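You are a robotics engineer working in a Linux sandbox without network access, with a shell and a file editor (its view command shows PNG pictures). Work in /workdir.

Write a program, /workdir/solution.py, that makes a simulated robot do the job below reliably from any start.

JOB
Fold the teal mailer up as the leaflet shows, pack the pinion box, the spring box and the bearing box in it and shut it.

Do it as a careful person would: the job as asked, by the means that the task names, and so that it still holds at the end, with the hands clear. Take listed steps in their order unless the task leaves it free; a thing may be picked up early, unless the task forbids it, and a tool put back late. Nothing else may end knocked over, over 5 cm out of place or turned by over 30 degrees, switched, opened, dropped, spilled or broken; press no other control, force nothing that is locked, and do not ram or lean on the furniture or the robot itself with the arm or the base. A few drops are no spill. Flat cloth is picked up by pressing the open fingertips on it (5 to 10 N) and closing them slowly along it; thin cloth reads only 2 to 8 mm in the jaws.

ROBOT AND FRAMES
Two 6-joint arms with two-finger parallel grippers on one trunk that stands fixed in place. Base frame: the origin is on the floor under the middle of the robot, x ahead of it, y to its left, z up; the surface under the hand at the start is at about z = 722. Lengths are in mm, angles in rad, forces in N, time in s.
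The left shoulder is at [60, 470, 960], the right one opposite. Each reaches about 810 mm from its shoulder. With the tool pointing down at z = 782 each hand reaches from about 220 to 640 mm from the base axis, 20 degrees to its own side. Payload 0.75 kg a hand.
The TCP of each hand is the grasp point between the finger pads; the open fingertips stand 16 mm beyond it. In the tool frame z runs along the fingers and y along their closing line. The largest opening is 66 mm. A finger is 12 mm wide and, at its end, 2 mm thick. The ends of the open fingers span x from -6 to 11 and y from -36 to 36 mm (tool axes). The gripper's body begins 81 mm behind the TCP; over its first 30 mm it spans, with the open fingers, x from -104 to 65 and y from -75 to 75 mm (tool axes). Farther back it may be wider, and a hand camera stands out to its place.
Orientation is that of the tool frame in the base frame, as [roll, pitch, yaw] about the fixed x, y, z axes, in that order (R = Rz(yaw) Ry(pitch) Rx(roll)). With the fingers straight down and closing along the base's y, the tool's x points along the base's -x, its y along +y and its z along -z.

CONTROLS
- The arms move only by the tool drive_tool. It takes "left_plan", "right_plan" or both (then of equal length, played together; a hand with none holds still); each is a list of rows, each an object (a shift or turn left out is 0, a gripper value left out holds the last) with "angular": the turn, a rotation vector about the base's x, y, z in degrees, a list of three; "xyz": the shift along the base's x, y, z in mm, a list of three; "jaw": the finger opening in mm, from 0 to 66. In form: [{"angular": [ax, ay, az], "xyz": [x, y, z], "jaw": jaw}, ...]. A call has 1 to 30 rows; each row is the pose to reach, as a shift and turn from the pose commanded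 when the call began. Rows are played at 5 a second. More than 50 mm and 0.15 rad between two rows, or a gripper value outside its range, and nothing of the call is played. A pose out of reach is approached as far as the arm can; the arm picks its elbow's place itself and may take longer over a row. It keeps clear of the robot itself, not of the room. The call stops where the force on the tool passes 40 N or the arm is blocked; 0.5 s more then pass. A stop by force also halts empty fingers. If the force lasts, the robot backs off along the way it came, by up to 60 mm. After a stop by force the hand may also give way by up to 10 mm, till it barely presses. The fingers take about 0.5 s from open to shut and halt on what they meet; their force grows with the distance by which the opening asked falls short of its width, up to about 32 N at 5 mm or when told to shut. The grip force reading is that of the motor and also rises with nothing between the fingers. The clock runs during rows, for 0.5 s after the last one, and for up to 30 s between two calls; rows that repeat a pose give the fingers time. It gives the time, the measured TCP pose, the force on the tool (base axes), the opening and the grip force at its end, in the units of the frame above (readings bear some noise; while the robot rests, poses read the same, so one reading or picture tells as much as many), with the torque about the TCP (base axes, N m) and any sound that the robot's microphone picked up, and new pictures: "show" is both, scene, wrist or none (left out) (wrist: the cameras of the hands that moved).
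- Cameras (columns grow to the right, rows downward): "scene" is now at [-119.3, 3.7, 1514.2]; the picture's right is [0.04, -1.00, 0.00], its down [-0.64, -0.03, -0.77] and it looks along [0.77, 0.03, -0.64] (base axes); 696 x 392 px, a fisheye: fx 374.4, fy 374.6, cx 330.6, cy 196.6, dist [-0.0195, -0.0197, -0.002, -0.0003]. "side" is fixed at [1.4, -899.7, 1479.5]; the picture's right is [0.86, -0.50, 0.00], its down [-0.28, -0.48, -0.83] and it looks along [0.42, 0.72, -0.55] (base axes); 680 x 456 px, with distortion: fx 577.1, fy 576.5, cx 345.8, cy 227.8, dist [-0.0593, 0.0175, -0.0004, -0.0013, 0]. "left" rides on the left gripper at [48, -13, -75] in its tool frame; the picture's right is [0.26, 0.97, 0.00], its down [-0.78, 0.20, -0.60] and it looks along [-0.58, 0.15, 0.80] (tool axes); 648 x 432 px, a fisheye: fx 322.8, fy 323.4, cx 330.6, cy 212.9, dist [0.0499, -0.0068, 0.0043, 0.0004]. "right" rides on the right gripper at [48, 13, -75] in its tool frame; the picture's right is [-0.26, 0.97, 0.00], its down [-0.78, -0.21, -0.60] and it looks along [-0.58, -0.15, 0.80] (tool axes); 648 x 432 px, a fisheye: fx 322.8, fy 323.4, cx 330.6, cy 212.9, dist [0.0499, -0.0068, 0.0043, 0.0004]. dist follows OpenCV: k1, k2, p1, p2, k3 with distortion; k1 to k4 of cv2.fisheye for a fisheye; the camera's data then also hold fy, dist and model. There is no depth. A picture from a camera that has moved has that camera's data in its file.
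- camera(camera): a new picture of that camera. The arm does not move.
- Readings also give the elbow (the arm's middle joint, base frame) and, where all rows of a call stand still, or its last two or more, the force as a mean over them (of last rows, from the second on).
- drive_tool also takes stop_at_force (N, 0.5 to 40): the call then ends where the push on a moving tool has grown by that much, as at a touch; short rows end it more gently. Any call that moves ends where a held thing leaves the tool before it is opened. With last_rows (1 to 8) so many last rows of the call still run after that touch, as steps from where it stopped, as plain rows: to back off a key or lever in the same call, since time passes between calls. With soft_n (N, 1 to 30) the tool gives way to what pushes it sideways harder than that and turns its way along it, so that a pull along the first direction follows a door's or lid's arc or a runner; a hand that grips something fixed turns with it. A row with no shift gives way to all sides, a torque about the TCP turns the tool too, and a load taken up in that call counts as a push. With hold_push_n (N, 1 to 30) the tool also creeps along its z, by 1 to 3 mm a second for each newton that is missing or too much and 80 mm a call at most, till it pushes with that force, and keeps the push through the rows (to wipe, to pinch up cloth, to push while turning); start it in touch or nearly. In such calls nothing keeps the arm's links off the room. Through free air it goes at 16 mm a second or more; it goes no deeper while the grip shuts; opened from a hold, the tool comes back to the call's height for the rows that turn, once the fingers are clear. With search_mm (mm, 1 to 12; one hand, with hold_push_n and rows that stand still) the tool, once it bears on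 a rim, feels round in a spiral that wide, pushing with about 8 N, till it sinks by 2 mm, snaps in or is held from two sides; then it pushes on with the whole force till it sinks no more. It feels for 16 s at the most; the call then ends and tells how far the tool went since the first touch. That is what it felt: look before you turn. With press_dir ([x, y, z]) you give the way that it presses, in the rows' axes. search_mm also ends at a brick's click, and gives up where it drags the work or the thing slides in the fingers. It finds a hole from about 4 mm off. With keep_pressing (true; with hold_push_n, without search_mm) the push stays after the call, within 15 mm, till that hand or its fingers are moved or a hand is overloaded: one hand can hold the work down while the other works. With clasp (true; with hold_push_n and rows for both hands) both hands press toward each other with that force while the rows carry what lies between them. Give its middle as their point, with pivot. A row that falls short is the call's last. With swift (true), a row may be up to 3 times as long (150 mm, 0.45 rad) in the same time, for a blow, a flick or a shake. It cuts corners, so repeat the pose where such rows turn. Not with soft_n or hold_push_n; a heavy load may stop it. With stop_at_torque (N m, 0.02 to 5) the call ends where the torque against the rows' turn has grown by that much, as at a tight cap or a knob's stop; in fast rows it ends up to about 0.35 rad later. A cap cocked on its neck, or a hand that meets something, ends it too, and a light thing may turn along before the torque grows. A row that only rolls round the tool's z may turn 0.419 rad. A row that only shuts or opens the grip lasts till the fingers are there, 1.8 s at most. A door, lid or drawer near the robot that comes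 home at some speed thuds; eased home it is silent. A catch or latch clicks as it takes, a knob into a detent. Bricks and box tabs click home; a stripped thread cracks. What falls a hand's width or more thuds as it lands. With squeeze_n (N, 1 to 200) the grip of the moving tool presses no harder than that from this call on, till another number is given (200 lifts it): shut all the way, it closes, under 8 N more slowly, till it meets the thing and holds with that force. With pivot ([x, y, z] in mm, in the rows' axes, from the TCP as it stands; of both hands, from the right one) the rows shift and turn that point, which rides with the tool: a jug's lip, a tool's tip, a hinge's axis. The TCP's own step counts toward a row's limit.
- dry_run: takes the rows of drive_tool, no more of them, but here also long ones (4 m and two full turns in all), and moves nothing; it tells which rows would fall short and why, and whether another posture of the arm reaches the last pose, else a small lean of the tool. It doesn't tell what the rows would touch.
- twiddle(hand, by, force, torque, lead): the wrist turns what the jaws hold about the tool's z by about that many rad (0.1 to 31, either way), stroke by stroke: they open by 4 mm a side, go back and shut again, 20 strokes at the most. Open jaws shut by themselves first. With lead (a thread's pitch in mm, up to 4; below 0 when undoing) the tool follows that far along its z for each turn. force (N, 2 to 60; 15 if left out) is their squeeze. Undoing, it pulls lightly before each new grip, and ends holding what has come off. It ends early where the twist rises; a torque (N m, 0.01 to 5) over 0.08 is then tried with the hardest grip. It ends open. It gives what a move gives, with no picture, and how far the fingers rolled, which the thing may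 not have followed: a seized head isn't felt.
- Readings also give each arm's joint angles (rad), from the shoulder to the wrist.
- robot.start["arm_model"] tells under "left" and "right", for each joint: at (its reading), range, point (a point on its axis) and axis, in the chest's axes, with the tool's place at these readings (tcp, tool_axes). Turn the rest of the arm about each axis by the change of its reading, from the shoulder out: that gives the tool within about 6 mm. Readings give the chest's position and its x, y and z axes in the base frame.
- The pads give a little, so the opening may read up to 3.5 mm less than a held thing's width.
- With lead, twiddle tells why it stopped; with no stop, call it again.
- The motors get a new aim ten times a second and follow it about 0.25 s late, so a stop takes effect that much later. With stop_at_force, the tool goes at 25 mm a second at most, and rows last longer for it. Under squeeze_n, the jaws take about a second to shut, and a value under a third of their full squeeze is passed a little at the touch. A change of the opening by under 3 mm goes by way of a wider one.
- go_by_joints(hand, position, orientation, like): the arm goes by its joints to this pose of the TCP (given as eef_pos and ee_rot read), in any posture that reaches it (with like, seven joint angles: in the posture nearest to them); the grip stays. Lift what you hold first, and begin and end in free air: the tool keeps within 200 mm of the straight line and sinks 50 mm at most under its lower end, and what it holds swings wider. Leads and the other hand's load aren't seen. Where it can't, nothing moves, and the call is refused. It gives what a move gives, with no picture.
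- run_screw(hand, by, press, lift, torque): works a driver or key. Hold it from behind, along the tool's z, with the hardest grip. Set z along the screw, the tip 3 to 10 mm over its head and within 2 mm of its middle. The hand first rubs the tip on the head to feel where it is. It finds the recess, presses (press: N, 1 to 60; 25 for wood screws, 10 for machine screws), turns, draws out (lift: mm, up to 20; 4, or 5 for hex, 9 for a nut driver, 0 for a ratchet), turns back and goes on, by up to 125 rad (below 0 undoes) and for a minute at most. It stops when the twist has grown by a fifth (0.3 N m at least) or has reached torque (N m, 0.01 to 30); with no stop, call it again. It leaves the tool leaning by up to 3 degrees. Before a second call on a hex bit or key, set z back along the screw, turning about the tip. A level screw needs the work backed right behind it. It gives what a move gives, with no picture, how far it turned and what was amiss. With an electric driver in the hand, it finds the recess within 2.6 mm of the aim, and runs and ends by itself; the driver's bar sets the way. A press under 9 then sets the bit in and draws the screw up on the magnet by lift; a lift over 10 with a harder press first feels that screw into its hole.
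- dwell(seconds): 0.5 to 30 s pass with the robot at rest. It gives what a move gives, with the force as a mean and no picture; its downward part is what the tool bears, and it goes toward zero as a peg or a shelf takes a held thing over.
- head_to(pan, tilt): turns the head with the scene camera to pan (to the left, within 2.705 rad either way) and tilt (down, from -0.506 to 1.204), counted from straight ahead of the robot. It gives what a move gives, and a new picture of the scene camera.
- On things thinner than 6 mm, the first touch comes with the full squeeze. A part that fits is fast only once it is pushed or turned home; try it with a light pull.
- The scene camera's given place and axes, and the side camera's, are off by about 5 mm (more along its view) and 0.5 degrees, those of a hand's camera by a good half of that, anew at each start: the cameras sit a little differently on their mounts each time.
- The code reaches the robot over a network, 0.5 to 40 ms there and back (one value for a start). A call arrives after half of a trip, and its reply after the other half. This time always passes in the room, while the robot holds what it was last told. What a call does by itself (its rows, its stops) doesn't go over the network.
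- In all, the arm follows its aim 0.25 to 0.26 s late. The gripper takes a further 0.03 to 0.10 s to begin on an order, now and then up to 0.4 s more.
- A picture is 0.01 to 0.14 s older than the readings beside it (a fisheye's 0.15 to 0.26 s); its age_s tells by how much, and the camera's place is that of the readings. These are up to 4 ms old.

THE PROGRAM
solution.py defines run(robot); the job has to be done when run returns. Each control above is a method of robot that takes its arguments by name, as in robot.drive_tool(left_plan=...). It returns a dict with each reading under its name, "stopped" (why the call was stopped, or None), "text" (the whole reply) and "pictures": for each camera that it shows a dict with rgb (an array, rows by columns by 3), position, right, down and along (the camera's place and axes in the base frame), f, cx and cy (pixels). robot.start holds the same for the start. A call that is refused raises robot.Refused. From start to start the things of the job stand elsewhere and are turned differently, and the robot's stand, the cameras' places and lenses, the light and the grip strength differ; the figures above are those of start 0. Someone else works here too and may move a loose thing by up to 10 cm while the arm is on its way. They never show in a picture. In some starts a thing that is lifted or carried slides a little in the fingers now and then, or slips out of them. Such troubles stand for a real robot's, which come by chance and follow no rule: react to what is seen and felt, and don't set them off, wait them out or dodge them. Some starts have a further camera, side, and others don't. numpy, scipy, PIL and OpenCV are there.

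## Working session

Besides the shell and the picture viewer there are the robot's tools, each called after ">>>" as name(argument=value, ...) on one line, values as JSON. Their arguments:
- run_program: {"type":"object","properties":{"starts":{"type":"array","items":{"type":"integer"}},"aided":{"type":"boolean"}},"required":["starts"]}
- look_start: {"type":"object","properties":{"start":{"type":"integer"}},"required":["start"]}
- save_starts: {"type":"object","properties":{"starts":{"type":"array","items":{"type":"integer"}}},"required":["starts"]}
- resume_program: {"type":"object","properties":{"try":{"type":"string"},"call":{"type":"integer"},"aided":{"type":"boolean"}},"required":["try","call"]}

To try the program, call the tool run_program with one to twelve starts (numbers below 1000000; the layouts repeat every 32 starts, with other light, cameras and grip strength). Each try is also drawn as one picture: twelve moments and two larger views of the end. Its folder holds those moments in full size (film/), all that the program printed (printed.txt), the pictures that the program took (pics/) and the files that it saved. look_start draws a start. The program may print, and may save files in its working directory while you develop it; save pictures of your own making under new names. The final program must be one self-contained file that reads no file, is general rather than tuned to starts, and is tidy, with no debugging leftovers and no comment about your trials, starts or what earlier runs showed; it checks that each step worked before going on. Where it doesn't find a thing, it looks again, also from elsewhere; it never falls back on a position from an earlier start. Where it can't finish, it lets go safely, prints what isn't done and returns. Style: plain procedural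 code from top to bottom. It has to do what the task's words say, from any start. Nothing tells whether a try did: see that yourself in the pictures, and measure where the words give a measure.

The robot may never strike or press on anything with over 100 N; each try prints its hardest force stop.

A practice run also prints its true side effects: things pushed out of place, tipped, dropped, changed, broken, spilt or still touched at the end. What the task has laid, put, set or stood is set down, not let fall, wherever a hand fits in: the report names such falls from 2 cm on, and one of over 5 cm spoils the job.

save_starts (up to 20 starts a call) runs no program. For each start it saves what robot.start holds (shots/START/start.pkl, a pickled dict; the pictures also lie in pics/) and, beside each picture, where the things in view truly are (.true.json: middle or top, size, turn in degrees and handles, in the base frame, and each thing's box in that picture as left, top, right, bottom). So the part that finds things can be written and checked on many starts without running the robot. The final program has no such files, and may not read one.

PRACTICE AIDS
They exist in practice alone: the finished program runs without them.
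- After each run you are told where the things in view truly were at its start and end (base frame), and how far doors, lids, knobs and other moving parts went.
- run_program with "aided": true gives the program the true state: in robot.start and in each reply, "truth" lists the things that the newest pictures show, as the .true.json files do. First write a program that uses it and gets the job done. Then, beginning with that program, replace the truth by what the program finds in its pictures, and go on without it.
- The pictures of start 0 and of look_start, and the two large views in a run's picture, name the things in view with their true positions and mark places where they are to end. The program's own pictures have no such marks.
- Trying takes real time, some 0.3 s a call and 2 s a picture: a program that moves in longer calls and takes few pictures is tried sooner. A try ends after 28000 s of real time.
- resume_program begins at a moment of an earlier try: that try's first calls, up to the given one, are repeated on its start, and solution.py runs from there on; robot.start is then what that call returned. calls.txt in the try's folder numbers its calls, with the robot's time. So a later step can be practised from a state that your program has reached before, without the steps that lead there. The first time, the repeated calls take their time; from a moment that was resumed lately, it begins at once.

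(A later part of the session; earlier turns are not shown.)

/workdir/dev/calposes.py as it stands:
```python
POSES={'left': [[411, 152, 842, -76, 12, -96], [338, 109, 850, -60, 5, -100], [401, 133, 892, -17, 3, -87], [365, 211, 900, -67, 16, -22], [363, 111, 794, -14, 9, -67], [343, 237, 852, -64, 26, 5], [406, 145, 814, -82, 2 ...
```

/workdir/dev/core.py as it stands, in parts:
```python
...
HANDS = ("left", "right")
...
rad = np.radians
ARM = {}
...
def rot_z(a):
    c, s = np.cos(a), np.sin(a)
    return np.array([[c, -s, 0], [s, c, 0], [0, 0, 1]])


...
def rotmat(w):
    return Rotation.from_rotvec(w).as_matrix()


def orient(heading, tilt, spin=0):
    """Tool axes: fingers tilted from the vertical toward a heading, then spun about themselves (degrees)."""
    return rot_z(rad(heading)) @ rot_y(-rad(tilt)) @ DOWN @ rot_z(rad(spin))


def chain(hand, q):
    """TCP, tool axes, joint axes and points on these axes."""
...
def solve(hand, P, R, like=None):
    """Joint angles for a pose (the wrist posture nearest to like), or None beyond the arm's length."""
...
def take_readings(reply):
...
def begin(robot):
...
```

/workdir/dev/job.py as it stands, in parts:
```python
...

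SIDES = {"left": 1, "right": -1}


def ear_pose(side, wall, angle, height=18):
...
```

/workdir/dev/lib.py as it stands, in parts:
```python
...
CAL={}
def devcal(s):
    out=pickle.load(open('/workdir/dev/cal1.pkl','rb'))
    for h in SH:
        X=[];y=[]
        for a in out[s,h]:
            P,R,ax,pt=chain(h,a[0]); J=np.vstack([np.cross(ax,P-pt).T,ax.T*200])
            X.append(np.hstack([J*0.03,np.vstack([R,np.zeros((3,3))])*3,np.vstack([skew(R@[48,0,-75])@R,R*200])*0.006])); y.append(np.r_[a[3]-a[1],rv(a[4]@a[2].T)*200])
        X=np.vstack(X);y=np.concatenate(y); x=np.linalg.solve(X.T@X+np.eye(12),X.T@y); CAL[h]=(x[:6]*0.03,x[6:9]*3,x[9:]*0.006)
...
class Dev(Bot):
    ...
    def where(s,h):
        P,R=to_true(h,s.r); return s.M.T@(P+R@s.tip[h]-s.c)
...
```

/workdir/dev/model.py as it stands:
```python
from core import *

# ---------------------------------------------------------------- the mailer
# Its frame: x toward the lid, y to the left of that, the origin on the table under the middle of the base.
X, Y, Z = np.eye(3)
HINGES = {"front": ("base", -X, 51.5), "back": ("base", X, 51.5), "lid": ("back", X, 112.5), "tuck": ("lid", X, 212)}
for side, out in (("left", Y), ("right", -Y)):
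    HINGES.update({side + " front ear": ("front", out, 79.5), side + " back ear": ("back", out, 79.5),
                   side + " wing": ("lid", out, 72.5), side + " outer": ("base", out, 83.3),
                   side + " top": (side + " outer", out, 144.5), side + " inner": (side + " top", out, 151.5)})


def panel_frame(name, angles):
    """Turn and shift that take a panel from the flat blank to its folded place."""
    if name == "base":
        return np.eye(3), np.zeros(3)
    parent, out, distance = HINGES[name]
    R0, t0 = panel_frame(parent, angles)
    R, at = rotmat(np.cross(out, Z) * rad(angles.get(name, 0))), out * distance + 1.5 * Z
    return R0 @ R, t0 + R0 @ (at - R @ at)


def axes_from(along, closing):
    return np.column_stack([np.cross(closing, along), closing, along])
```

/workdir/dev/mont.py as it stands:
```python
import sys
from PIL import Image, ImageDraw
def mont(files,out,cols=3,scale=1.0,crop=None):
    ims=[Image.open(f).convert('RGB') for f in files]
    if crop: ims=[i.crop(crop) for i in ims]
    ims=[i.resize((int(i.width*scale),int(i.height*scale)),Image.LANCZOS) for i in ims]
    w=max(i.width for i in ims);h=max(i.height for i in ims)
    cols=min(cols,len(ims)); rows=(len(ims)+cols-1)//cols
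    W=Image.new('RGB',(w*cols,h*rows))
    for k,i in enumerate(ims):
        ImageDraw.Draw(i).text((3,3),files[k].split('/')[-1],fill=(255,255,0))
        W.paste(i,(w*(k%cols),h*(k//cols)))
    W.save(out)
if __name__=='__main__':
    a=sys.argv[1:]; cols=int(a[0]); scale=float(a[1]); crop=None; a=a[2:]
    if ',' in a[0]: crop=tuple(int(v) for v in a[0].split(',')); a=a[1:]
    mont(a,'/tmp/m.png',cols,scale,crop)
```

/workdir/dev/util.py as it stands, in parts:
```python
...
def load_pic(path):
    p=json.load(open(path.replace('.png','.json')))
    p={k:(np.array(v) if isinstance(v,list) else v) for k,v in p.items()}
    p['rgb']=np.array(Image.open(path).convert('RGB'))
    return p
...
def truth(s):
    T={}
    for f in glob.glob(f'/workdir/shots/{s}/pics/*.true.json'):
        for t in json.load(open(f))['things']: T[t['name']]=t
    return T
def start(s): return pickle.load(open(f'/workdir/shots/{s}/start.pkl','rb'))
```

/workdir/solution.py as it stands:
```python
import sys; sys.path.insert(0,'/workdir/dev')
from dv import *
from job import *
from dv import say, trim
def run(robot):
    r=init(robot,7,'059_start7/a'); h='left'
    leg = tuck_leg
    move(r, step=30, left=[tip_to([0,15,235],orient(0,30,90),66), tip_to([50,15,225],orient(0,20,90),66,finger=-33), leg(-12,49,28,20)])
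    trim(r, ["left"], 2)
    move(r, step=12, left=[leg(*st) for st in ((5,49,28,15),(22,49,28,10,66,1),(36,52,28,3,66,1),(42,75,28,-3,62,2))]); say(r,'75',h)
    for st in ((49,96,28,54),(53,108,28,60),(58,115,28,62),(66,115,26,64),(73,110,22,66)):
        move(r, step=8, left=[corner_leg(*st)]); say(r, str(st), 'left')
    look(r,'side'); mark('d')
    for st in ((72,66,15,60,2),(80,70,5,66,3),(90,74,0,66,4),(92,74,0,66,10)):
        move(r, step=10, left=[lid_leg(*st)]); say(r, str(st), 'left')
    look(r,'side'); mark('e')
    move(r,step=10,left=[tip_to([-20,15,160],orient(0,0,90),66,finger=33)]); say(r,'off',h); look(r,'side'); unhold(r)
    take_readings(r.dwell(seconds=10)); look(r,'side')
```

View /tmp/m.png

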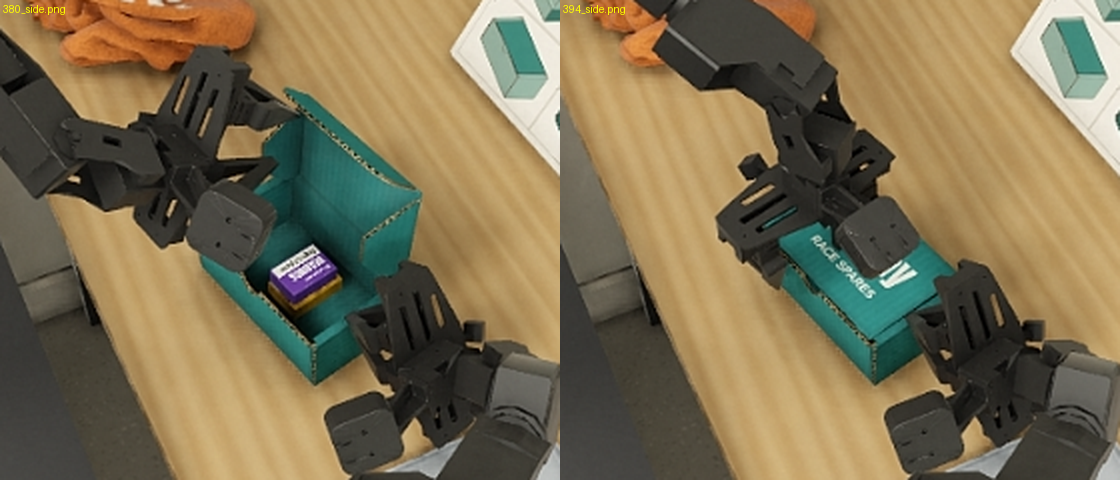

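```bash
cd /workdir; cat dev/flat.py dev/util.py; grep -n "def \|CAL" dev/lib.py; sed -n '/def devcal/,/^def /p;/def mailer/,/^def /p' dev/lib.py; cat runs/004_start7/solution.py; ls runs/004_start7 runs/004_start7/pics | head -60; cat runs/004_start7/pics/001*.json | head -c 900
```

```text
from util import *; from kin import *
from scipy.ndimage import map_coordinates
HALF=[(266.5,0),(266.5,48),(260.5,62.5),(246,68.5),(212,68.5),(212,74),(204.5,74),(187,125.5),(157,125.5),(145,117.5),(130,104.5),(119,90),(114.5,77),(110.3,82),(109,103.5),(95,129),(58,129),(52.8,129),(52.8,147),(49.3,147),(46,211),(-46,211),(-49.3,147),(-52.8,147),(-52.8,129),(-58,129),(-95,129),(-109,103.5),(-110.3,82),(-112.5,82),(-112.5,10)]
def samples(half=HALF,d=4):
    P=[];N=[]
    for sg in (1,-1):
        for a,b in zip(half[:-1],half[1:]):
            a=np.array(a,float);b=np.array(b,float);L=np.linalg.norm(b-a)
            if L<7: continue
            t=(b-a)/L
            for s in np.arange(2.5,L-2.4,d):
                p=a+t*s
                if abs(p[0])<12: continue
                P.append([p[0],sg*p[1],3]);N.append([t[1],-sg*t[0],0])
    return np.array(P),np.array(N)
def teal(rgb):
    f=cv2.GaussianBlur(rgb.astype(np.float32),(0,0),0.7); r,g,b=f[...,0],f[...,1],f[...,2]
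    return (np.minimum(g,b*1.1)-r), f.max(2)
def fitflat(p,c,Rm,PN=None,sched=(40,30,20,12,8,5,3,3)):
    P,N=PN or samples(); T,V=teal(p['rgb']); p=dict(p)
    lvl=np.percentile(T[T>20],50); W=P@Rm.T+c; WN=N@Rm.T
    R0=np.array([p['right'],p['down'],p['along']]).T; U,_,Vt=np.linalg.svd(R0); R0=U@Vt; C0=p['position'].copy()
    def cam(x):
        R=ex(x[3:]/200)@R0; q=dict(p); q.update(position=C0+x[:3],right=R[:,0],down=R[:,1],along=R[:,2]); return q
    x=np.zeros(6); H,Wd=T.shape
    for rad in sched:
        q=cam(x); uv=project(q,W); t=project(q,W+np.cross([0,0,1],WN))-uv; t/=np.linalg.norm(t,axis=1)[:,None]; n=np.c_[t[:,1],-t[:,0]]
        n*=np.sign(((project(q,W+WN)-uv)*n).sum(1))[:,None]
        s=np.arange(-rad-3,rad+3.1,0.5); S=uv[:,None]+n[:,None]*s[None,:,None]
        tv=map_coordinates(T,[S[...,1],S[...,0]],order=1,cval=np.nan); vv=map_coordinates(V,[S[...,1],S[...,0]],order=1,cval=0)
        g=np.nan_to_num(tv[:,:-4]-tv[:,4:]); g=g[:,4:-4]; ss=s[6:-6]
        ok=(np.nan_to_num(tv[:,:-12])>0.5*lvl)&(np.nan_to_num(tv[:,12:],nan=99)<0.15*lvl)&(vv[:,12:]>100)
        g2=np.where(ok,g,0)*(1-0.3*np.abs(ss)/rad); k=g2.argmax(1); good=g2.max(1)>0.2*lvl
        # half level crossing
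        d=np.zeros(len(k))
        for i in np.where(good)[0]:
            seg=tv[i,k[i]:k[i]+13]; hi=seg[:2].mean(); lo=seg[-2:].mean(); d[i]=ss[k[i]]-3.25+0.5*np.clip((seg-lo)/(hi-lo),0,1).sum()
        J=np.array([((project(cam(x+e),W)-uv)*n).sum(1) for e in np.eye(6)*0.1]).T/0.1
        dx=np.zeros(6)
        for it in range(8):
            res=d-J@dx; w=good/(1+(res/max(0.7,rad/5))**2)
            dx=np.linalg.solve((J.T*w)@J+np.eye(6)*0.01,(J.T*w)@d-0.01*x)
        x=x+dx
    q=cam(x); inl=good&(np.abs(res)<1.5)
    scale=np.abs(((project(q,W+WN)-uv)*n).sum(1))
    return q,dict(n=inl.sum(),ng=good.sum(),rms=np.sqrt((res[inl]**2).mean()),res=np.where(good,res/scale,np.nan),x=x,scale=scale,H=(J.T*w)@J)
def mpose(T):
    m=T['teal mailer']; a=np.array(T['teal mailer front wall']['pivot']) if 0 else None
    c=np.array(m['centre']); c[2]=722; return c,rz(np.radians(m['yaw']+90))
import numpy as np, cv2, json, pickle, glob
from PIL import Image
def load_pic(path):
    p=json.load(open(path.replace('.png','.json')))
    p={k:(np.array(v) if isinstance(v,list) else v) for k,v in p.items()}
    p['rgb']=np.array(Image.open(path).convert('RGB'))
    return p
def project(p,P):
    P=np.asarray(P,float); d=P-p['position']
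    x=d@p['right']; y=d@p['down']; z=d@p['along']
    k=p['dist']
    if p['model']=='fisheye':
        r=np.hypot(x,y)+1e-9; t=np.arctan2(r,z); t2=t*t
        td=t*(1+t2*(k[0]+t2*(k[1]+t2*(k[2]+t2*k[3]))))
        u=x/r*td; v=y/r*td
    else:
        a=x/z;b=y/z;r2=a*a+b*b; f=1+r2*(k[0]+r2*(k[1]+r2*k[4]))
        u=a*f+2*k[2]*a*b+k[3]*(r2+2*a*a); v=b*f+k[2]*(r2+2*b*b)+2*k[3]*a*b
    return np.stack([p['cx']+p['f']*u,p['cy']+p['fy']*v],-1)
def ortho(p,z,x0,x1,y0,y1,s=1.0):
    xs=np.arange(x1,x0,-1/s); ys=np.arange(y1,y0,-1/s)
    X,Y=np.meshgrid(xs,ys,indexing='ij')
    uv=project(p,np.stack([X,Y,np.full_like(X,z)],-1)).astype(np.float32)
    return cv2.remap(p['rgb'],uv[...,0],uv[...,1],cv2.INTER_CUBIC)
def truth(s):
    T={}
    for f in glob.glob(f'/workdir/shots/{s}/pics/*.true.json'):
        for t in json.load(open(f))['things']: T[t['name']]=t
    return T
def start(s): return pickle.load(open(f'/workdir/shots/{s}/start.pkl','rb'))
4:def orient(az,tilt,spin=0): return rz(D(az))@ry(-D(tilt))@np.diag([-1.,1,-1])@rz(D(spin))
6:    def __init__(s,robot):
8:    def rows(s,h,way,step,astep):
16:    def go(s,left=None,right=None,step=25,astep=0.12,show='none',**kw):
37:    def settle(s,h,P,R=None,tol=1.5,n=4,gain=1.0):
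43:    def pic(s,c):
45:    def save(s): pickle.dump(s.log,open('log.pkl','wb'))
46:def angles(r):
48:def mailer(r):
52:def skew(v): return np.array([[0,-v[2],v[1]],[v[2],0,-v[0]],[-v[1],v[0],0]])
53:CAL={}
54:def devcal(s):
61:        X=np.vstack(X);y=np.concatenate(y); x=np.linalg.solve(X.T@X+np.eye(12),X.T@y); CAL[h]=(x[:6]*0.03,x[6:9]*3,x[9:]*0.006)
62:def to_read(h,P,R,like=None):
66:    return fk(h,q-CAL[h][0])
67:def to_true(h,r):
68:    P,R=meas(r,h); return fk(h,ik(h,P,R,q6(r,h))+CAL[h][0])
69:def true_pic(h,r,p):
70:    P,R=meas(r,h); Pt,Rt=to_true(h,r); q=dict(p); M=Rt@ex(CAL[h][2])@R.T
71:    q['position']=Pt+Rt@(R.T@(p['position']-P)+CAL[h][1])
76:    def __init__(s,robot,cal):
80:    def frame(s):
83:    def rd(s,h,p,R=None,jaw=None):
87:    def where(s,h):
89:    def mv(s,h,way,**kw):
91:    def put(s,h,p,R=None,jaw=None,n=2,tol=1.0,**kw):
97:    def rel(s,h,ds,jaw=None,**kw):
99:    def say(s,t,h='right'):
def mailer(r):
    for t in r['truth']:
        if t['name']=='teal mailer':
            c=np.array(t['centre']); c[2]=722; return c,rz(D(t['yaw']+90))
def skew(v): return np.array([[0,-v[2],v[1]],[v[2],0,-v[0]],[-v[1],v[0],0]])
def devcal(s):
    out=pickle.load(open('/workdir/dev/cal1.pkl','rb'))
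    for h in SH:
        X=[];y=[]
        for a in out[s,h]:
            P,R,ax,pt=chain(h,a[0]); J=np.vstack([np.cross(ax,P-pt).T,ax.T*200])
            X.append(np.hstack([J*0.03,np.vstack([R,np.zeros((3,3))])*3,np.vstack([skew(R@[48,0,-75])@R,R*200])*0.006])); y.append(np.r_[a[3]-a[1],rv(a[4]@a[2].T)*200])
        X=np.vstack(X);y=np.concatenate(y); x=np.linalg.solve(X.T@X+np.eye(12),X.T@y); CAL[h]=(x[:6]*0.03,x[6:9]*3,x[9:]*0.006)
def to_read(h,P,R,like=None):
import sys; sys.path.insert(0,'/workdir/dev')
from lib import *
from calposes import POSES
def run(robot):
    b=Bot(robot)
    b.go(right=[([300,-300,960],orient(30,0))])
    for h in ('left','right'):
        for v in POSES[h]:
            b.go(**{h:[(v[:3],orient(*v[3:])),(None,None)]},step=40,astep=0.14,show='wrist')
        b.go(**{h:[([300,380 if h=='left' else -300,960],orient(0,0))]},step=40)
    b.save()
runs/004_start7:
calls.txt
film
film.png
log.pkl
pics
printed.txt
solution.py

runs/004_start7/pics:
000_left.json
000_left.png
000_right.json
000_right.png
000_scene.json
000_scene.png
000_side.json
000_side.png
002_left.json
002_left.png
003_left.json
003_left.png
005_left.json
005_left.png
006_left.json
006_left.png
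008_left.json
008_left.png
009_left.json
009_left.png
011_left.json
011_left.png
012_left.json
012_left.png
013_left.json
013_left.png
015_left.json
015_left.png
016_left.json
016_left.png
017_left.json
017_left.png
019_left.json
019_left.png
020_left.json
020_left.png
021_left.json
021_left.png
023_left.json
023_left.png
024_left.json
024_left.png
026_left.json
026_left.png
027_left.json
027_left.png
029_left.json
029_left.png
030_left.json
030_left.pngcat: 'runs/004_start7/pics/001*.json': No such file or directory
```

```bash
cd /workdir; cat runs/004_start7/pics/002_left.json | tr -d ' \n'; echo; python3 - <<'E'
import sys; sys.path.insert(0,'dev')
import lib,numpy as np,pickle
np.set_printoptions(precision=2,suppress=True,linewidth=200)
for s in (7,27):
    lib.devcal(s)
    for h in lib.CAL: print(s,h,np.degrees(lib.CAL[h][0]),lib.CAL[h][1],np.degrees(lib.CAL[h][2]))
from calposes import POSES
print(POSES)
st=pickle.load(open('shots/7/start.pkl','rb')); print(st.keys()); print({k:(v if k!='rgb' else 0) for k,v in st['pictures']['left'].items()})
E
python3 dev/mont.py 4 0.5 shots/{0,3,7,11,14,20,27,29}/pics/000_scene.png shots/{0,3,7,11,14,20,27,29}/pics/000_left.png
```

```text
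{"position":[363.9,137.9,923.8],"right":[-0.5667,0.7982,-0.2046],"down":[0.6211,0.577,0.5305],"along":[0.5414,0.1735,-0.8226],"f":322.8,"cx":330.6,"cy":212.9,"fy":323.4,"dist":[0.0499,-0.0068,0.0043,0.0004],"model":"fisheye","age_s":0.229}
7 left [-0.07  0.11 -0.28 -0.66  1.04 -3.4 ] [ 2.44  3.48 -1.78] [ 0.09 -0.11  0.1 ]
7 right [-0.4  -0.24  0.27  0.03  0.72  3.18] [-0.13  0.02  2.26] [-0.2  -0.01  0.13]
27 left [-0.28 -0.59  0.66  0.63 -0.41 -2.82] [-1.62  1.51  4.54] [ 0.19 -0.1   0.1 ]
27 right [ 0.71 -0.72  0.75 -0.93 -1.22 -1.16] [-4.48  1.42  6.25] [-0.31  0.11 -0.06]
{'left': [[411, 152, 842, -76, 12, -96], [338, 109, 850, -60, 5, -100], [401, 133, 892, -17, 3, -87], [365, 211, 900, -67, 16, -22], [363, 111, 794, -14, 9, -67], [343, 237, 852, -64, 26, 5], [406, 145, 814, -82, 25, 43], [431, 52, 846, -75, 1, 77], [309, 250, 878, -16, 22, 21], [343, 258, 892, -30, 7, 39], [317, 181, 867, -11, 9, 34], [312, 245, 830, -31, 5, 85], [350, 248, 845, -28, 19, 99], [428, 252, 792, 8, 39, 91], [382, 70, 795, -26, 1, 83], [416, 214, 833, -10, 21, 36], [358, 254, 875, -54, 14, 73], [410, 146, 822, -17, 19, 25], [372, 157, 896, -45, 3, 49], [328, 110, 793, -40, 6, 29], [395, 168, 857, -62, 3, 15], [400, 114, 855, -28, 6, -44], [437, 153, 825, -26, 8, -61], [418, 64, 806, -31, 30, -67], [286, 190, 858, -33, 1, -97], [334, 39, 840, -79, 36, -90]], 'right': [[388, 34, 859, 31, 40, -70], [365, 88, 844, 42, 21, -69], [401, 7, 898, 81, 19, -97], [419, -17, 846, 69, 27, -71], [369, -3, 859, 44, 27, -39], [409, 10, 886, 77, 27, -63], [395, 0, 845, 89, 9, -60], [401, 17, 868, 86, 14, -47], [350, 75, 845, 46, 8, 15], [303, 70, 864, 37, 19, 33], [370, 39, 884, 85, 21, 5], [338, 35, 848, 72, 16, 35], [367, 42, 857, 64, 17, 97], [282, 17, 810, 97, 44, 92], [400, -47, 866, 84, 16, 50], [300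, 43, 820, 39, 17, 52], [341, -31, 822, 94, 19, -8], [417, -53, 847, 73, 18, -7], [329, -34, 862, 87, 12, -46], [298, 54, 791, 59, 8, -24], [331, -5, 844, 86, 21, -65], [291, 75, 880, 51, 18, -45], [432, -74, 797, 60, 1, -56], [340, 15, 814, 38, 16, -44], [364, 13, 814, 27, 34, -51], [312, 47, 877, 39, 27, -76]]}
dict_keys(['stopped', 'text', 'clock', 'left_eef_pos', 'left_ee_rot', 'left_ft_force', 'left_ft_torque', 'left_gripper_width', 'left_grasp_force', 'left_joint angles', 'left_elbow', 'right_eef_pos', 'right_ee_rot', 'right_ft_force', 'right_ft_torque', 'right_gripper_width', 'right_grasp_force', 'right_joint angles', 'right_elbow', 'chest position', 'chest axes', 'head pan, tilt', 'pictures', 'arm_model'])
{'position': array([ 281.2,  116.3, 1111.4]), 'right': array([-0.25,  0.97,  0.02]), 'down': array([0.79, 0.19, 0.59]), 'along': array([ 0.57,  0.16, -0.81]), 'f': 322.8, 'cx': 330.6, 'cy': 212.9, 'fy': 323.4, 'dist': array([ 0.05, -0.01,  0.  ,  0.  ]), 'model': 'fisheye', 'age_s': 0.212, 'rgb': 0}
```

View /tmp/m.png

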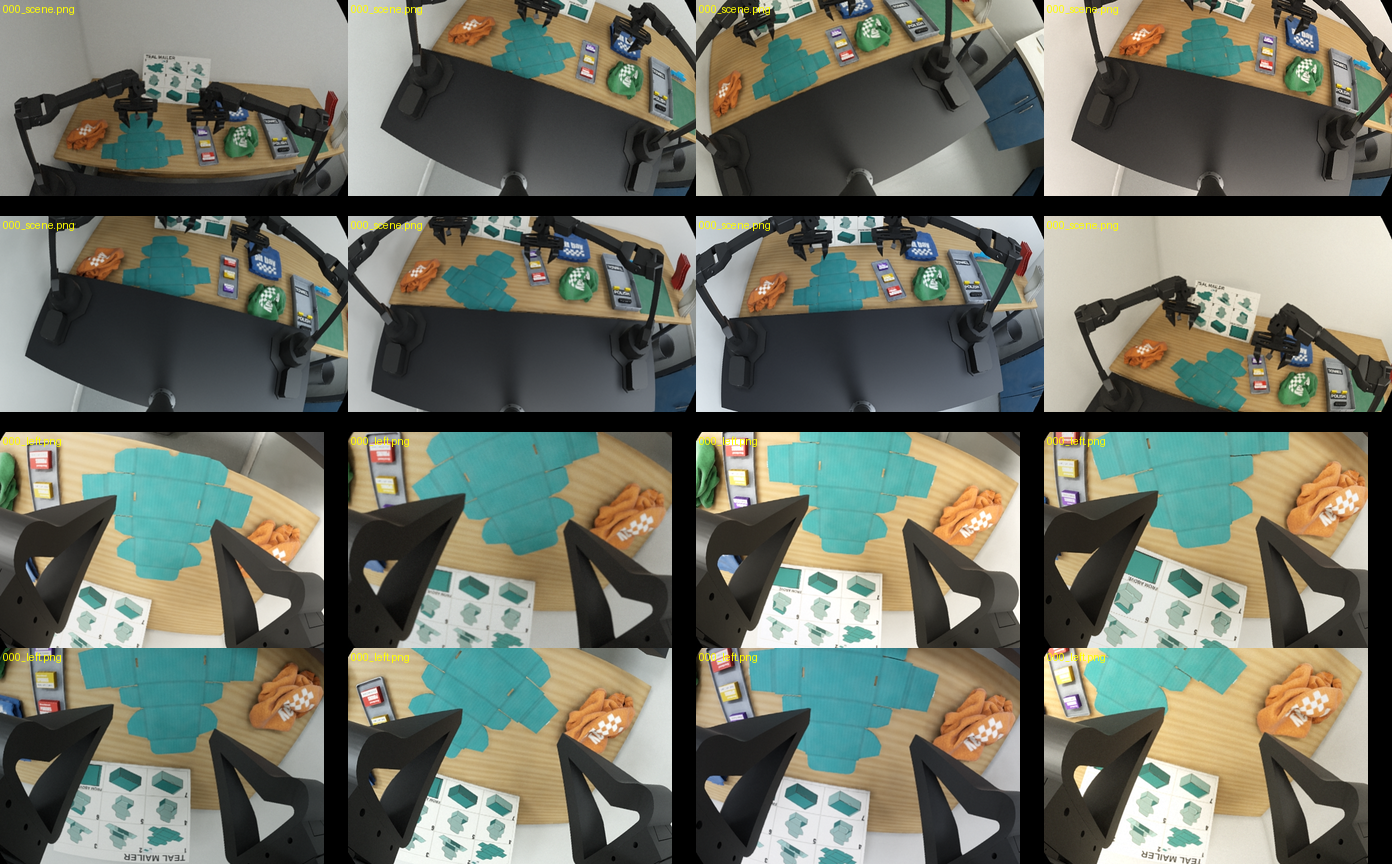

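```bash
cd /workdir; cat > dev/see.py <<'E'
from model import *
import cv2

TABLE = 722.0
BOX = {"angles": {name: 0.0 for name in HINGES}}
HEAD = {"shift": np.zeros(6)}
EAR = [(54.3, 80), (110.3, 80), (109, 103.5), (95, 129), (54.3, 129)]
OUTLINES = {"base": [(-51.5, -83), (51.5, -83), (51.5, 83), (-51.5, 83)],
            "front": [(-112.5, -82), (-51.5, -82), (-51.5, 82), (-112.5, 82), (-112.5, 10), (-108.3, 8.7), (-103, 0), (-108.3, -8.7), (-112.5, -10)],
            "back": [(51.5, -82), (112.5, -82), (112.5, 82), (51.5, 82)],
            "lid": [(112.5, -74), (212, -74), (212, 74), (112.5, 74)],
            "tuck": [(212, -68.5), (246, -68.5), (260.5, -62.5), (266.5, -48), (266.5, 48), (260.5, 62.5), (246, 68.5), (212, 68.5)]}
for side, s in SIDES.items():
    for part, corners in (("back ear", EAR), ("front ear", [(-x, y) for x, y in EAR[::-1]]),
                          ("wing", [(114.5, 74), (204.5, 74), (187, 125.5), (157, 125.5), (145, 117.5), (130, 104.5), (119, 90), (114.5, 77)]),
                          ("outer", [(-52.8, 83.3), (52.8, 83.3), (52.8, 144.5), (-52.8, 144.5)]),
                          ("top", [(-52.8, 144.5), (52.8, 144.5), (52.8, 151.5), (-52.8, 151.5)]),
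                          ("inner", [(-49.3, 151.5), (49.3, 151.5), (46, 211), (-46, 211)])):
        OUTLINES[side + " " + part] = [(x, s * y) for x, y in corners[::s]]
PANELS = list(OUTLINES)


def lineage(name):
    return [name] + (lineage(HINGES[name][0]) if name in HINGES else [])


def chart_blank():
    """A map of the flat blank by panel, and points along the panels' edges."""
    chart, points = np.full((600, 600), 255, np.uint8), []
    for index, name in enumerate(PANELS):
        cv2.fillPoly(chart, [np.int32((np.array(OUTLINES[name]) + 300) * 16)], index, shift=4)
    for index, name in enumerate(PANELS):
        corners = np.array(OUTLINES[name], float)
        for a, b in zip(corners, np.roll(corners, -1, 0)):
            length = np.linalg.norm(b - a)
            out = np.array([b[1] - a[1], a[0] - b[0]]) / length
            for p in (a + (b - a) * t / length for t in np.arange(2.5, length - 2.4, 4)):
                beyond = chart[tuple(np.int32(np.round(p + 2 * out + 300))[::-1])]
                hinged = beyond < 255 and (lineage(name)[1:2] == [PANELS[beyond]] or lineage(PANELS[beyond])[1:2] == [name])
                if abs(p[0]) > 13 or abs(p[1]) < 200:
                    points.append([*p, *out, index, not hinged])
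    return chart, np.array(points)


CHART, EDGES = chart_blank()
CARRIES = {hinge: np.array([hinge in lineage(name) for name in PANELS]) for hinge in HINGES}


def set_frame(at, yaw):
    BOX.update(at=np.array([at[0], at[1], TABLE], float), yaw=float(yaw), axes=rot_z(rad(yaw)))


def placed_panels():
    frames = [panel_frame(name, BOX["angles"]) for name in PANELS]
    return np.array([BOX["axes"] @ R for R, _ in frames]), np.array([BOX["at"] + BOX["axes"] @ t for _, t in frames])


# ---------------------------------------------------------------- pictures
def view_of(name, picture):
    """A picture with its camera's place; a hand's camera is tied to that hand's joints."""
    left, _, right = np.linalg.svd(np.column_stack([picture[k] for k in ("right", "down", "along")]))
    view = dict(picture, name=name, at=np.array(picture["position"], float), axes=left @ right, wobble=np.zeros(6),
                colour=cv2.GaussianBlur(picture["rgb"].astype(np.float32), (0, 0), 0.8))
    if name in ARM:
        P, R = ARM[name]["pose"]
        view.update(joints=ARM[name]["read"], at=R.T @ (view["at"] - P), axes=R.T @ view["axes"])
    return view


def camera_pose(view):
    at, axes = view["at"], view["axes"]
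    if view["name"] in ARM:
        arm = ARM[view["name"]]
        P, R = chain(view["name"], view["joints"] + arm["offset"])[:2]
        at, axes = P + R @ (at + arm["mount"][:3]), R @ rotmat(arm["mount"][3:]) @ axes
    else:
        at, axes = at + HEAD["shift"][:3], rotmat(HEAD["shift"][3:]) @ axes
    return at + view["wobble"][:3], rotmat(view["wobble"][3:]) @ axes


def project(view, points, pose=None):
    at, axes = pose or camera_pose(view)
    p = (points - at) @ axes
    flat = np.hypot(p[..., 0], p[..., 1]) + 1e-9
    angle = np.arctan2(flat, p[..., 2])
    bent = angle * np.polyval([*view["dist"][::-1], 1], np.minimum(angle, 1.4) ** 2) / flat
    return np.stack([view["cx"] + view["f"] * bent * p[..., 0], view["cy"] + view["fy"] * bent * p[..., 1]], -1)


def sample(view, pixels):
    return cv2.remap(view["colour"], pixels.astype(np.float32), None, cv2.INTER_LINEAR)


def teal_of(colour):
    """Near 0.6 on the mailer, below 0 on wood and on the card's cut edges."""
    return (np.minimum(colour[..., 1], 1.1 * colour[..., 2]) - colour[..., 0]) / (colour.max(-1) + 20)


def is_robot(colour):
    return (colour.max(-1) < 95) & (np.ptp(colour, axis=-1) < 0.25 * colour.max(-1) + 6)


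def first_hit(eye, points, turns, shifts):
    """How far along the rays from the eye to the points they first meet the mailer (1 at the point)."""
    origin, ray = np.einsum("pji,pj->pi", turns, eye - shifts), np.einsum("pji,nj->pni", turns, points - eye)
    share = (1.5 - origin[:, 2:]) / np.where(np.abs(ray[..., 2]) < 1e-6, 1e-6, ray[..., 2])
    cell = np.clip(origin[:, None, :2] + share[..., None] * ray[..., :2] + 300.5, 0, 599).astype(int)
    inside = (CHART[cell[..., 1], cell[..., 0]] == np.arange(len(PANELS))[:, None]) & (share > 0)
    return np.where(inside, share, np.inf)


def visible_edges(view, wanted=None):
    """The points where teal should end in this picture: outlines, and cut edges that show their brown core."""
    (eye, axes), (turns, shifts) = camera_pose(view), placed_panels()
    edges = EDGES if wanted is None else EDGES[wanted[EDGES[:, 4].astype(int)]]
    panel, rows = edges[:, 4].astype(int), np.arange(len(edges))
    R, t = turns[panel], shifts[panel]
    facing = np.einsum("ni,ni->n", R[:, :, 2], eye - t) > 1.5
    points = np.einsum("nij,nj->ni", R, np.c_[edges[:, :2], 3.0 * facing]) + t
    out = np.einsum("nij,nj->ni", R[:, :, :2], edges[:, 2:4])
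    distance = np.linalg.norm(eye - points, axis=1)
    toward = (eye - points) / distance[:, None]
    across = np.cross(np.cross(R[:, :, 2], out), toward)
    across *= (np.sign((across * out).sum(1)) / np.maximum(np.linalg.norm(across, axis=1), 1e-6))[:, None]
    hits = first_hit(eye, points - 1.0 * out, turns, shifts)
    hits[panel, rows] = np.inf
    clear = hits.min(0) > 1 - 3 / distance
    outline = np.isinf(first_hit(eye, points + across * (2 + distance / 150)[:, None], turns, shifts).min(0))
    core = (edges[:, 5] > 0) & ((out * toward).sum(1) * 3 * view["f"] / distance > 2)
    broad = (across * out).sum(1) * 40 * view["f"] / distance > 4
    pixels = project(view, points, (eye, axes))
    keep = clear & broad & (outline | core) & (pixels > 4).all(1) & (pixels < np.array(view["rgb"].shape[1::-1]) - 5).all(1)
    points, pixels, across, along = points[keep], pixels[keep], across[keep], np.cross(R[:, :, 2], out)[keep]
    slopes = np.stack([project(view, points + step, (eye, axes)) - pixels for step in np.eye(3) * 0.1], -1) / 0.1
    tangent = np.einsum("nij,nj->ni", slopes, along)
    normal = tangent[:, ::-1] * [1, -1] / np.linalg.norm(tangent, axis=1)[:, None]
    gain = np.einsum("ni,nij->nj", normal, slopes)
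    sign = np.sign((gain * across).sum(1))[:, None]
    return points, panel[keep], pixels, normal * sign, gain * sign


def find_edges(view, pixels, normal, reach):
    """Looks along each normal, reach pixels either way: the offset of the edge, and 1 if found, -1 if not, 0 if hidden."""
    half = int(reach.max() * 2) + 1
    steps = np.arange(-half - 5, half + 6) / 2
    colour = sample(view, pixels[:, None] + normal[:, None] * steps[:, None])
    teal, level = teal_of(colour), colour @ np.float32([-1, 0.5, 0.5])
    hidden, offsets = is_robot(colour), steps[5:-5]
    drop = (level[:, :-4] - level[:, 4:])[:, 3:-3]
    outer = np.minimum(teal[:, 8:-2], teal[:, 10:])
    valid = ((teal[:, :-10] > 0.2) & (outer < np.minimum(0.2, teal[:, :-10] - 0.25)) & ~hidden[:, 10:] & (drop > 8)
             & (np.abs(offsets) <= reach[:, None]) & (drop >= (level[:, :-4] - level[:, 4:])[:, 2:-4]) & (drop > (level[:, :-4] - level[:, 4:])[:, 4:-2]))
    best = np.where(valid, np.sqrt(np.abs(drop)) * (1 - 0.6 * np.abs(offsets) / reach[:, None]), 0).argmax(1)
    rows = np.arange(len(best))
    a, b, c = [(level[:, :-4] - level[:, 4:])[rows, best + k] for k in (2, 3, 4)]
    offset = offsets[best] + 0.25 * (a - c) / np.minimum(a - 2 * b + c, -1e-3)
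    covered = hidden[:, half + 5 - 4] | hidden[:, half + 5 + 5]
    return offset, np.where(valid.any(1), 1, np.where(covered, 0, -1))


def twists_of(view, key):
    """For each number of a parameter, how it moves the mailer as this camera sees it (shift, turn about the origin)."""
    spin = lambda axes, at: np.c_[np.cross(at, axes), axes]
    rigid = lambda axes, at: -np.r_[np.c_[axes, 0 * axes], spin(axes, at)]
    eye = camera_pose(view)[0]
    if key == "place":
        return np.r_[np.eye(6)[:2], spin(Z[None], BOX["at"]) * rad(1)]
    if key in HINGES:
        parent, out, distance = HINGES[key]
        R, t = panel_frame(parent, BOX["angles"])
        return spin((BOX["axes"] @ R @ np.cross(out, Z))[None], BOX["at"] + BOX["axes"] @ (R @ (out * distance + 1.5 * Z) + t)) * rad(1)
    if key == id(view) or key == view["name"] == "scene":
        return rigid(np.eye(3), eye)
    if key in ((view["name"], "offset"), (view["name"], "mount")):
        _, R, axes, points = chain(view["name"], view["joints"] + ARM[view["name"]]["offset"])
        return rigid(R.T, eye) if key[1] == "mount" else -spin(axes, points)


def adjust(views, key, change):
    if key == "place":
        set_frame(BOX["at"][:2] + change[:2], BOX["yaw"] + change[2])
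    elif key in HINGES:
        BOX["angles"][key] += change[0]
    elif key == "scene":
        HEAD["shift"] = HEAD["shift"] + change
    elif isinstance(key, tuple):
        ARM[key[0]][key[1]] = ARM[key[0]][key[1]] + change
    else:
        next(view for view in views if id(view) == key)["wobble"] += change


def fit(views, spreads, reaches=(10, 6, 4, 2.5, 2), wanted=None):
    """Moves the parameters (key: how far each may well be off) till the model's edges lie on those seen.
    Gives for each panel how many of its edge points were found and how many were missed."""
    spreads = {**spreads, **{id(view): [0.6] * 3 + [0.0015] * 3 for view in views}}
    prior = 1 / np.concatenate([np.ravel(s) for s in spreads.values()]) ** 2
    ends, total = np.cumsum([np.size(s) for s in spreads.values()]), np.zeros(len(prior))
    for reach in reaches:
        blocks = []
        for view in views:
            points, panel, pixels, normal, gain = visible_edges(view, wanted)
            if not len(points):
                continue
            scale = np.linalg.norm(gain, axis=1)
            offset, state = find_edges(view, pixels, normal, np.clip(reach * scale, 1.5, 45))
            lever, columns = np.c_[gain, np.cross(points, gain)], []
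            for key, spread in spreads.items():
                twists = twists_of(view, key)
                column = np.zeros((len(points), np.size(spread))) if twists is None else lever @ twists.T
                columns.append(column * CARRIES[key][panel, None] if key in HINGES else column)
            blocks.append((np.hstack(columns), offset, state, np.hypot(0.5, 0.5 * scale), np.hypot(0.6, 0.3 * reach * scale), panel))
        if not blocks:
            return np.zeros((2, len(PANELS)))
        slopes, offset, state, noise, limit, panel = [np.concatenate(part) for part in zip(*blocks)]
        change = np.zeros(len(prior))
        for widen in (3, 2, 1.4, 1, 1, 1):
            weight = (state > 0) / (1 + ((offset - slopes @ change) / (widen * limit)) ** 2) ** 2 / (2 * noise) ** 2
            change = np.linalg.solve((slopes.T * weight) @ slopes + np.diag(prior), (slopes.T * weight) @ offset - prior * total)
        total += change
        for key, part in zip(spreads, np.split(change, ends[:-1])):
            adjust(views, key, part)
    found = (state > 0) & (np.abs(offset - slopes @ change) < 2.2 * noise)
    return np.array([np.bincount(panel[chosen], minlength=len(PANELS)) for chosen in (found, ~found & (state != 0))])


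def from_above(view, height, middle, size, cell):
    """The picture laid on a level plane: columns along x, rows along y."""
    steps = (np.arange(size) - size // 2) * cell
    x, y = np.meshgrid(middle[0] + steps, middle[1] + steps)
    return sample(view, project(view, np.stack([x, y, np.full_like(x, height)], -1)))


def search_mailer(view, yaws, cell=4.0):
    """Slides the model's shadow, as cast from the camera, over the teal in the picture."""
    middle, eye = np.array([420.0, 120.0]), camera_pose(view)[0]
    colour = from_above(view, TABLE, middle, 261, cell)
    votes = np.where(teal_of(colour) > 0.2, 1.0, np.where(is_robot(colour), -0.2, -1.0)).astype(np.float32)
    for _ in range(2):
        at, results = BOX["at"][:2], []
        for yaw in yaws:
            set_frame(at, yaw)
            shadow = np.zeros((171, 171), np.uint8)
            for name, R, t in zip(PANELS, *placed_panels()):
                ray = np.c_[OUTLINES[name], np.full(len(OUTLINES[name]), 1.5)] @ R.T + t - eye
                corners = eye[:2] + ray[:, :2] * (TABLE - eye[2]) / ray[:, 2:]
                cv2.fillPoly(shadow, [np.int32(((corners - at) / cell + 85) * 16)], 1, shift=4)
            _, score, _, spot = cv2.minMaxLoc(cv2.matchTemplate(votes, shadow.astype(np.float32), cv2.TM_CCORR))
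            results.append((score, score / shadow.sum(), yaw, spot))
        _, share, yaw, spot = max(results)
        set_frame(middle + (np.array(spot) + 85 - 130) * cell, yaw)
        yaws = yaw + np.arange(-4, 5, 2)
    return share


CALIBRATION = {"place": [10, 10, 3], "scene": [5] * 3 + [0.009] * 3}
for hand in HANDS:
    CALIBRATION.update({(hand, "offset"): [0.01] * 3 + [0.02] * 2 + [0.05], (hand, "mount"): [3] * 3 + [0.004] * 3})
E
python3 - <<'E'
s=open('/workdir/dev/model.py').read()
s=s.replace('for side, out in (("left", Y), ("right", -Y)):\n','SIDES = {"left": 1, "right": -1}\nfor side, out in (("left", Y), ("right", -Y)):\n')
open('/workdir/dev/model.py','w').write(s)
E
cat > /tmp/t1.py <<'E'
import sys,time; sys.path.insert(0,'/workdir/dev')
from see import *; import util
np.set_printoptions(precision=1,suppress=True,linewidth=200)
class R: pass
for s in range(32):
    st=util.start(s); r=R(); r.start=st; begin(r); HEAD['shift']=np.zeros(6); T=util.truth(s)['teal mailer']
    v=view_of('scene',st['pictures']['scene']); set_frame([400,120],0); t=time.time()
    sh=search_mailer(v,np.arange(-180,180,6)); a=BOX['at'][:2]-T['centre'][:2],BOX['yaw']-T['yaw']-90
    n=fit([v],{'place':[10,10,5],'scene':[5]*3+[.009]*3})
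    print(s,T['centre'][:2],T['yaw']+90,'%.2f'%sh,a[0],a[1],BOX['at'][:2]-T['centre'][:2],'%.1f'%(BOX['yaw']-T['yaw']-90),n.sum(1),'%.1fs'%(time.time()-t))
E
python3 /tmp/t1.py; python3 -c "
import pickle; l=pickle.load(open('/workdir/runs/004_start7/log.pkl','rb')); print(len(l),type(l[0])); print([k for k in l[1]] if isinstance(l[1],dict) else [type(x) for x in l[1]])"; sed -n 6,45p dev/lib.py | grep -n "log"
```

```text
0 [404.0, 142.0] 8.0 0.85 [12. 10.] 0.0 [8.9 9.1] -0.2 [280  12] 0.6s
1 [402.0, 169.0] -48.0 0.83 [6. 3.] 0.0 [16.6 11.1] -0.2 [327   6] 0.4s
2 [279.0, 189.0] -28.0 0.70 [ 1. -1.] 0.0 [0.6 5.2] 0.1 [240   5] 0.5s
3 [364.0, 96.0] 34.0 0.88 [0. 0.] 0.0 [ 2.9 -4. ] 0.2 [285   8] 0.6s
4 [380.0, 121.0] 29.0 0.94 [ 0. 15.] 1.0 [-5.3  8.5] 0.9 [320   5] 0.3s
5 [353.0, 192.0] -13.0 0.88 [ 3. 12.] -1.0 [ 5.1 15.7] 0.0 [312   9] 0.4s
6 [322.0, 208.0] 10.0 0.81 [-2.  0.] 0.0 [2.  5.4] -0.4 [278   7] 0.4s
7 [361.0, 133.0] 3.0 0.83 [11.  3.] -1.0 [11.7  7.3] 0.1 [342   8] 0.4s
8 [358.0, 141.0] 8.0 0.91 [6. 7.] 0.0 [1.5 7.6] -0.0 [332   7] 0.4s
9 [321.0, 96.0] -12.0 0.86 [11.  0.] 0.0 [6.5 4.4] -0.2 [274   6] 0.4s
10 [315.0, 117.0] -23.0 0.85 [17. 11.] -1.0 [ 7.6 13.1] -0.5 [258   5] 0.4s
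11 [336.0, 133.0] 23.0 0.85 [ 4. -5.] -1.0 [ 0.8 -6.6] -0.9 [282   5] 0.4s
12 [305.0, 69.0] -22.0 0.82 [ 3. 11.] 0.0 [-4.  13.8] 0.0 [255   6] 0.4s
13 [394.0, 65.0] 71.0 0.80 [-2. -1.] -1.0 [ 6.7 -5. ] -0.1 [308   7] 0.4s
14 [328.0, 118.0] 16.0 0.89 [ 0. 14.] 0.0 [-5.7 11.1] -0.0 [261   3] 0.4s
15 [332.0, 115.0] -7.0 0.83 [-4.  9.] 1.0 [ 0.9 12.9] 0.7 [283  11] 0.4s
16 [292.0, 112.0] -2.0 0.79 [4. 4.] 0.0 [-0.7  4.7] 0.1 [259   7] 0.4s
17 [350.0, 112.0] -28.0 0.85 [-2.  4.] 0.0 [3.7 9.3] -0.2 [291   8] 0.4s
18 [306.0, 141.0] -8.0 0.78 [-2.  7.] 0.0 [ 5.  11.1] 0.3 [262  10] 0.4s
19 [316.0, 97.0] 10.0 0.80 [-8.  3.] 0.0 [2.5 3.9] 0.1 [265   4] 0.4s
20 [353.0, 222.0] -28.0 0.88 [-5.  2.] 0.0 [-0.5  8.3] -0.6 [284   8] 0.4s
21 [430.0, 129.0] 48.0 0.82 [-6.  3.] 0.0 [4.7 0.7] 0.5 [317   6] 0.4s
22 [356.0, 156.0] -2.0 0.91 [0. 0.] 0.0 [-1.8  1.4] -0.4 [338   9] 0.4s
23 [300.0, 138.0] -29.0 0.74 [-8. -2.] 1.0 [-3.3  5.9] 0.1 [254   5] 0.4s
24 [301.0, 229.0] -14.0 0.75 [-13.  -9.] 0.0 [-4.9  1.2] 0.0 [244  10] 0.4s
25 [399.0, 196.0] -6.0 0.87 [1. 8.] 2.0 [-1.4 13.9] 0.2 [339  10] 0.4s
26 [316.0, 120.0] 19.0 0.79 [0. 0.] -1.0 [5.7 1.3] -0.2 [260   6] 0.4s
27 [334.0, 100.0] 3.0 0.88 [-2. -8.] -1.0 [ 4.  -3.5] -0.4 [280   4] 0.4s
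28 [364.0, 119.0] 31.0 0.92 [ 0. 17.] -1.0 [-8.3  8.1] -0.7 [310   7] 0.4s
29 [344.0, 176.0] -22.0 0.81 [0. 0.] 0.0 [8.9 6.8] -0.6 [293  13] 0.4s
30 [309.0, 166.0] -24.0 0.78 [-5.  6.] -2.0 [-2.4  8.9] -1.1 [255   6] 0.4s
31 [411.0, 123.0] 50.0 0.91 [5. 1.] 0.0 [ 6.3 -5. ] -0.0 [312   6] 0.4s
55 <class 'tuple'>
[<class 'dict'>, <class 'dict'>, <class 'list'>]
2:        s.robot=robot; s.r=robot.start; s.cmd={h:meas(s.r,h) for h in SH}; s.log=[]
27:            s.log.append(({h:s.cmd[h] for h in SH},{k:v for k,v in r.items() if k!='pictures'},list(r.get('pictures',{}))))
40:    def save(s): pickle.dump(s.log,open('log.pkl','wb'))
```

```bash
cd /workdir; cat > /tmp/t2.py <<'E'
import sys,time,pickle,glob; sys.path.insert(0,'/workdir/dev')
from see import *; import util
np.set_printoptions(precision=1,suppress=True,linewidth=200)
class R: pass
OPS={'left':[([412,235,725],orient(180,2,-90)),([330,110,725],orient(0,3,90)),([380,300,725],orient(-90,45,90)),([380,190,750],orient(-90,0,90)),([440,100,840],orient(0,10,90)),([380,200,760],orient(-100,45,-90))],
 'right':[([300,50,725],orient(70,47,0)),([410,60,725],orient(85,45,90)),([400,-150,730],orient(90,18,180)),([375,100,740],orient(90,18,180)),([380,0,786],orient(90,60,-90))]}
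def tips(): return {h:np.array([chain(h,solve(h,np.array(p)-16*Rr[:,2],Rr)+ARM[h]['offset'])[0]+16*chain(h,solve(h,np.array(p)-16*Rr[:,2],Rr)+ARM[h]['offset'])[1][:,2]-p for p,Rr in OPS[h]]) for h in HANDS}
for s in (7,27):
    st=util.start(s); r=R(); r.start=st; T=util.truth(s)['teal mailer']; log=pickle.load(open('runs/004_start%d/log.pkl'%s,'rb'))
    files=sorted(glob.glob('runs/004_start%d/pics/*.png'%s))[4:]; L=[l for l in log if l[2]]; assert len(L)==len(files)
    begin(r); V={'left':[],'right':[]}
    for l,f in zip(L,files):
        take_readings(l[1]); V[l[2][0]].append(view_of(l[2][0],util.load_pic(f)))
    sv=view_of('scene',st['pictures']['scene']); rng=np.random.default_rng(0)
    def cal(views):
        begin(r); HEAD['shift']=np.zeros(6); set_frame([400,120],0); search_mailer(sv,np.arange(-90,90,6))
        for v in views+[sv]: v['wobble']=np.zeros(6)
        fit([sv],{'place':[10,10,5],'scene':[5]*3+[.009]*3}); return fit(views+[sv],CALIBRATION,(25,18,12,8,5,3,2,2))
    t=time.time(); n=cal(V['left']+V['right']); full=tips(); c0=BOX['at'][:2].copy()
    print(s,n.sum(1),BOX['at'][:2]-T['centre'][:2],BOX['yaw']-T['yaw']-90,'%.1fs'%(time.time()-t))
    for h in HANDS: print(h,np.degrees(ARM[h]['offset']),ARM[h]['mount']*[1,1,1,57,57,57],'wobble',np.std([v['wobble'] for v in V[h]],0)*[1,1,1,570,570,570])
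    for k in (4,6,8):
        E=[]
        for i in range(4):
            n=cal([V[h][j] for h in HANDS for j in rng.choice(26,k,replace=False)]); tp=tips(); d=np.r_[BOX['at'][:2]-c0,0]
            E.append([np.linalg.norm(tp[h]-full[h]-d,axis=1) for h in HANDS])
        print(k,np.mean([e[0] for e in E],0),np.mean([e[1] for e in E],0),max(e[0].max() for e in E))
E
python3 /tmp/t2.py
```

```text
7 [10016  1246] [-6.3 -0. ] 0.011141966172374396 9.3s
left [ 0.5 -0.1  0.4 -0.7  0.8 -2.9] [ 3.   2.5 -3.1 -0.1 -0.2  0. ] wobble [0.7 0.6 0.4 0.4 0.6 0.7]
right [ 0.2 -0.9  1.1 -0.1  0.6  3.9] [ 0.1  0.2  3.1 -0.1 -0.   0. ] wobble [0.4 0.4 0.5 0.7 0.6 0.9]
4 [3.2 2.6 4.5 2.8 2.7 3.8] [2.8 2.7 2.2 3.5 2.7] 5.479869151049249
6 [1.9 1.6 2.3 1.7 1.9 2. ] [3.1 3.5 2.7 3.5 3.3] 3.2699196879727936
8 [1.5 1.4 1.8 1.4 1.5 1.6] [2.5 2.5 2.1 2.8 2. ] 2.9478602353028225
27 [9218 1101] [-1.2  1.2] 0.3746203218678943 9.0s
left [-0.3 -0.5  0.9  0.6 -0.5 -2.5] [-1.1  0.6  3.   0.  -0.3  0. ] wobble [0.4 0.5 0.3 0.4 0.4 0.6]
right [ 0.9 -0.6  0.3 -0.9 -1.  -1.4] [-4.   0.4  6.9 -0.4  0.  -0. ] wobble [0.3 0.5 0.5 0.6 0.4 0.4]
4 [3.  3.2 3.8 2.9 3.2 3.5] [2.8 3.  2.4 3.  2.6] 5.655277690458571
6 [1.5 1.9 2.1 1.6 2.  1.8] [3.5 4.1 3.2 3.9 4.1] 3.768407376594281
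8 [1.5 1.7 1.6 1.5 1.7 1.6] [2.1 2.1 1.7 2.2 1.9] 2.553687040934238
```

```bash
cd /workdir; python3 dev/mont.py 2 2 170,90,500,250 shots/0/pics/000_left.png shots/7/pics/000_left.png shots/7/pics/000_right.png shots/3/pics/000_left.png
```

```text
(no output)
```

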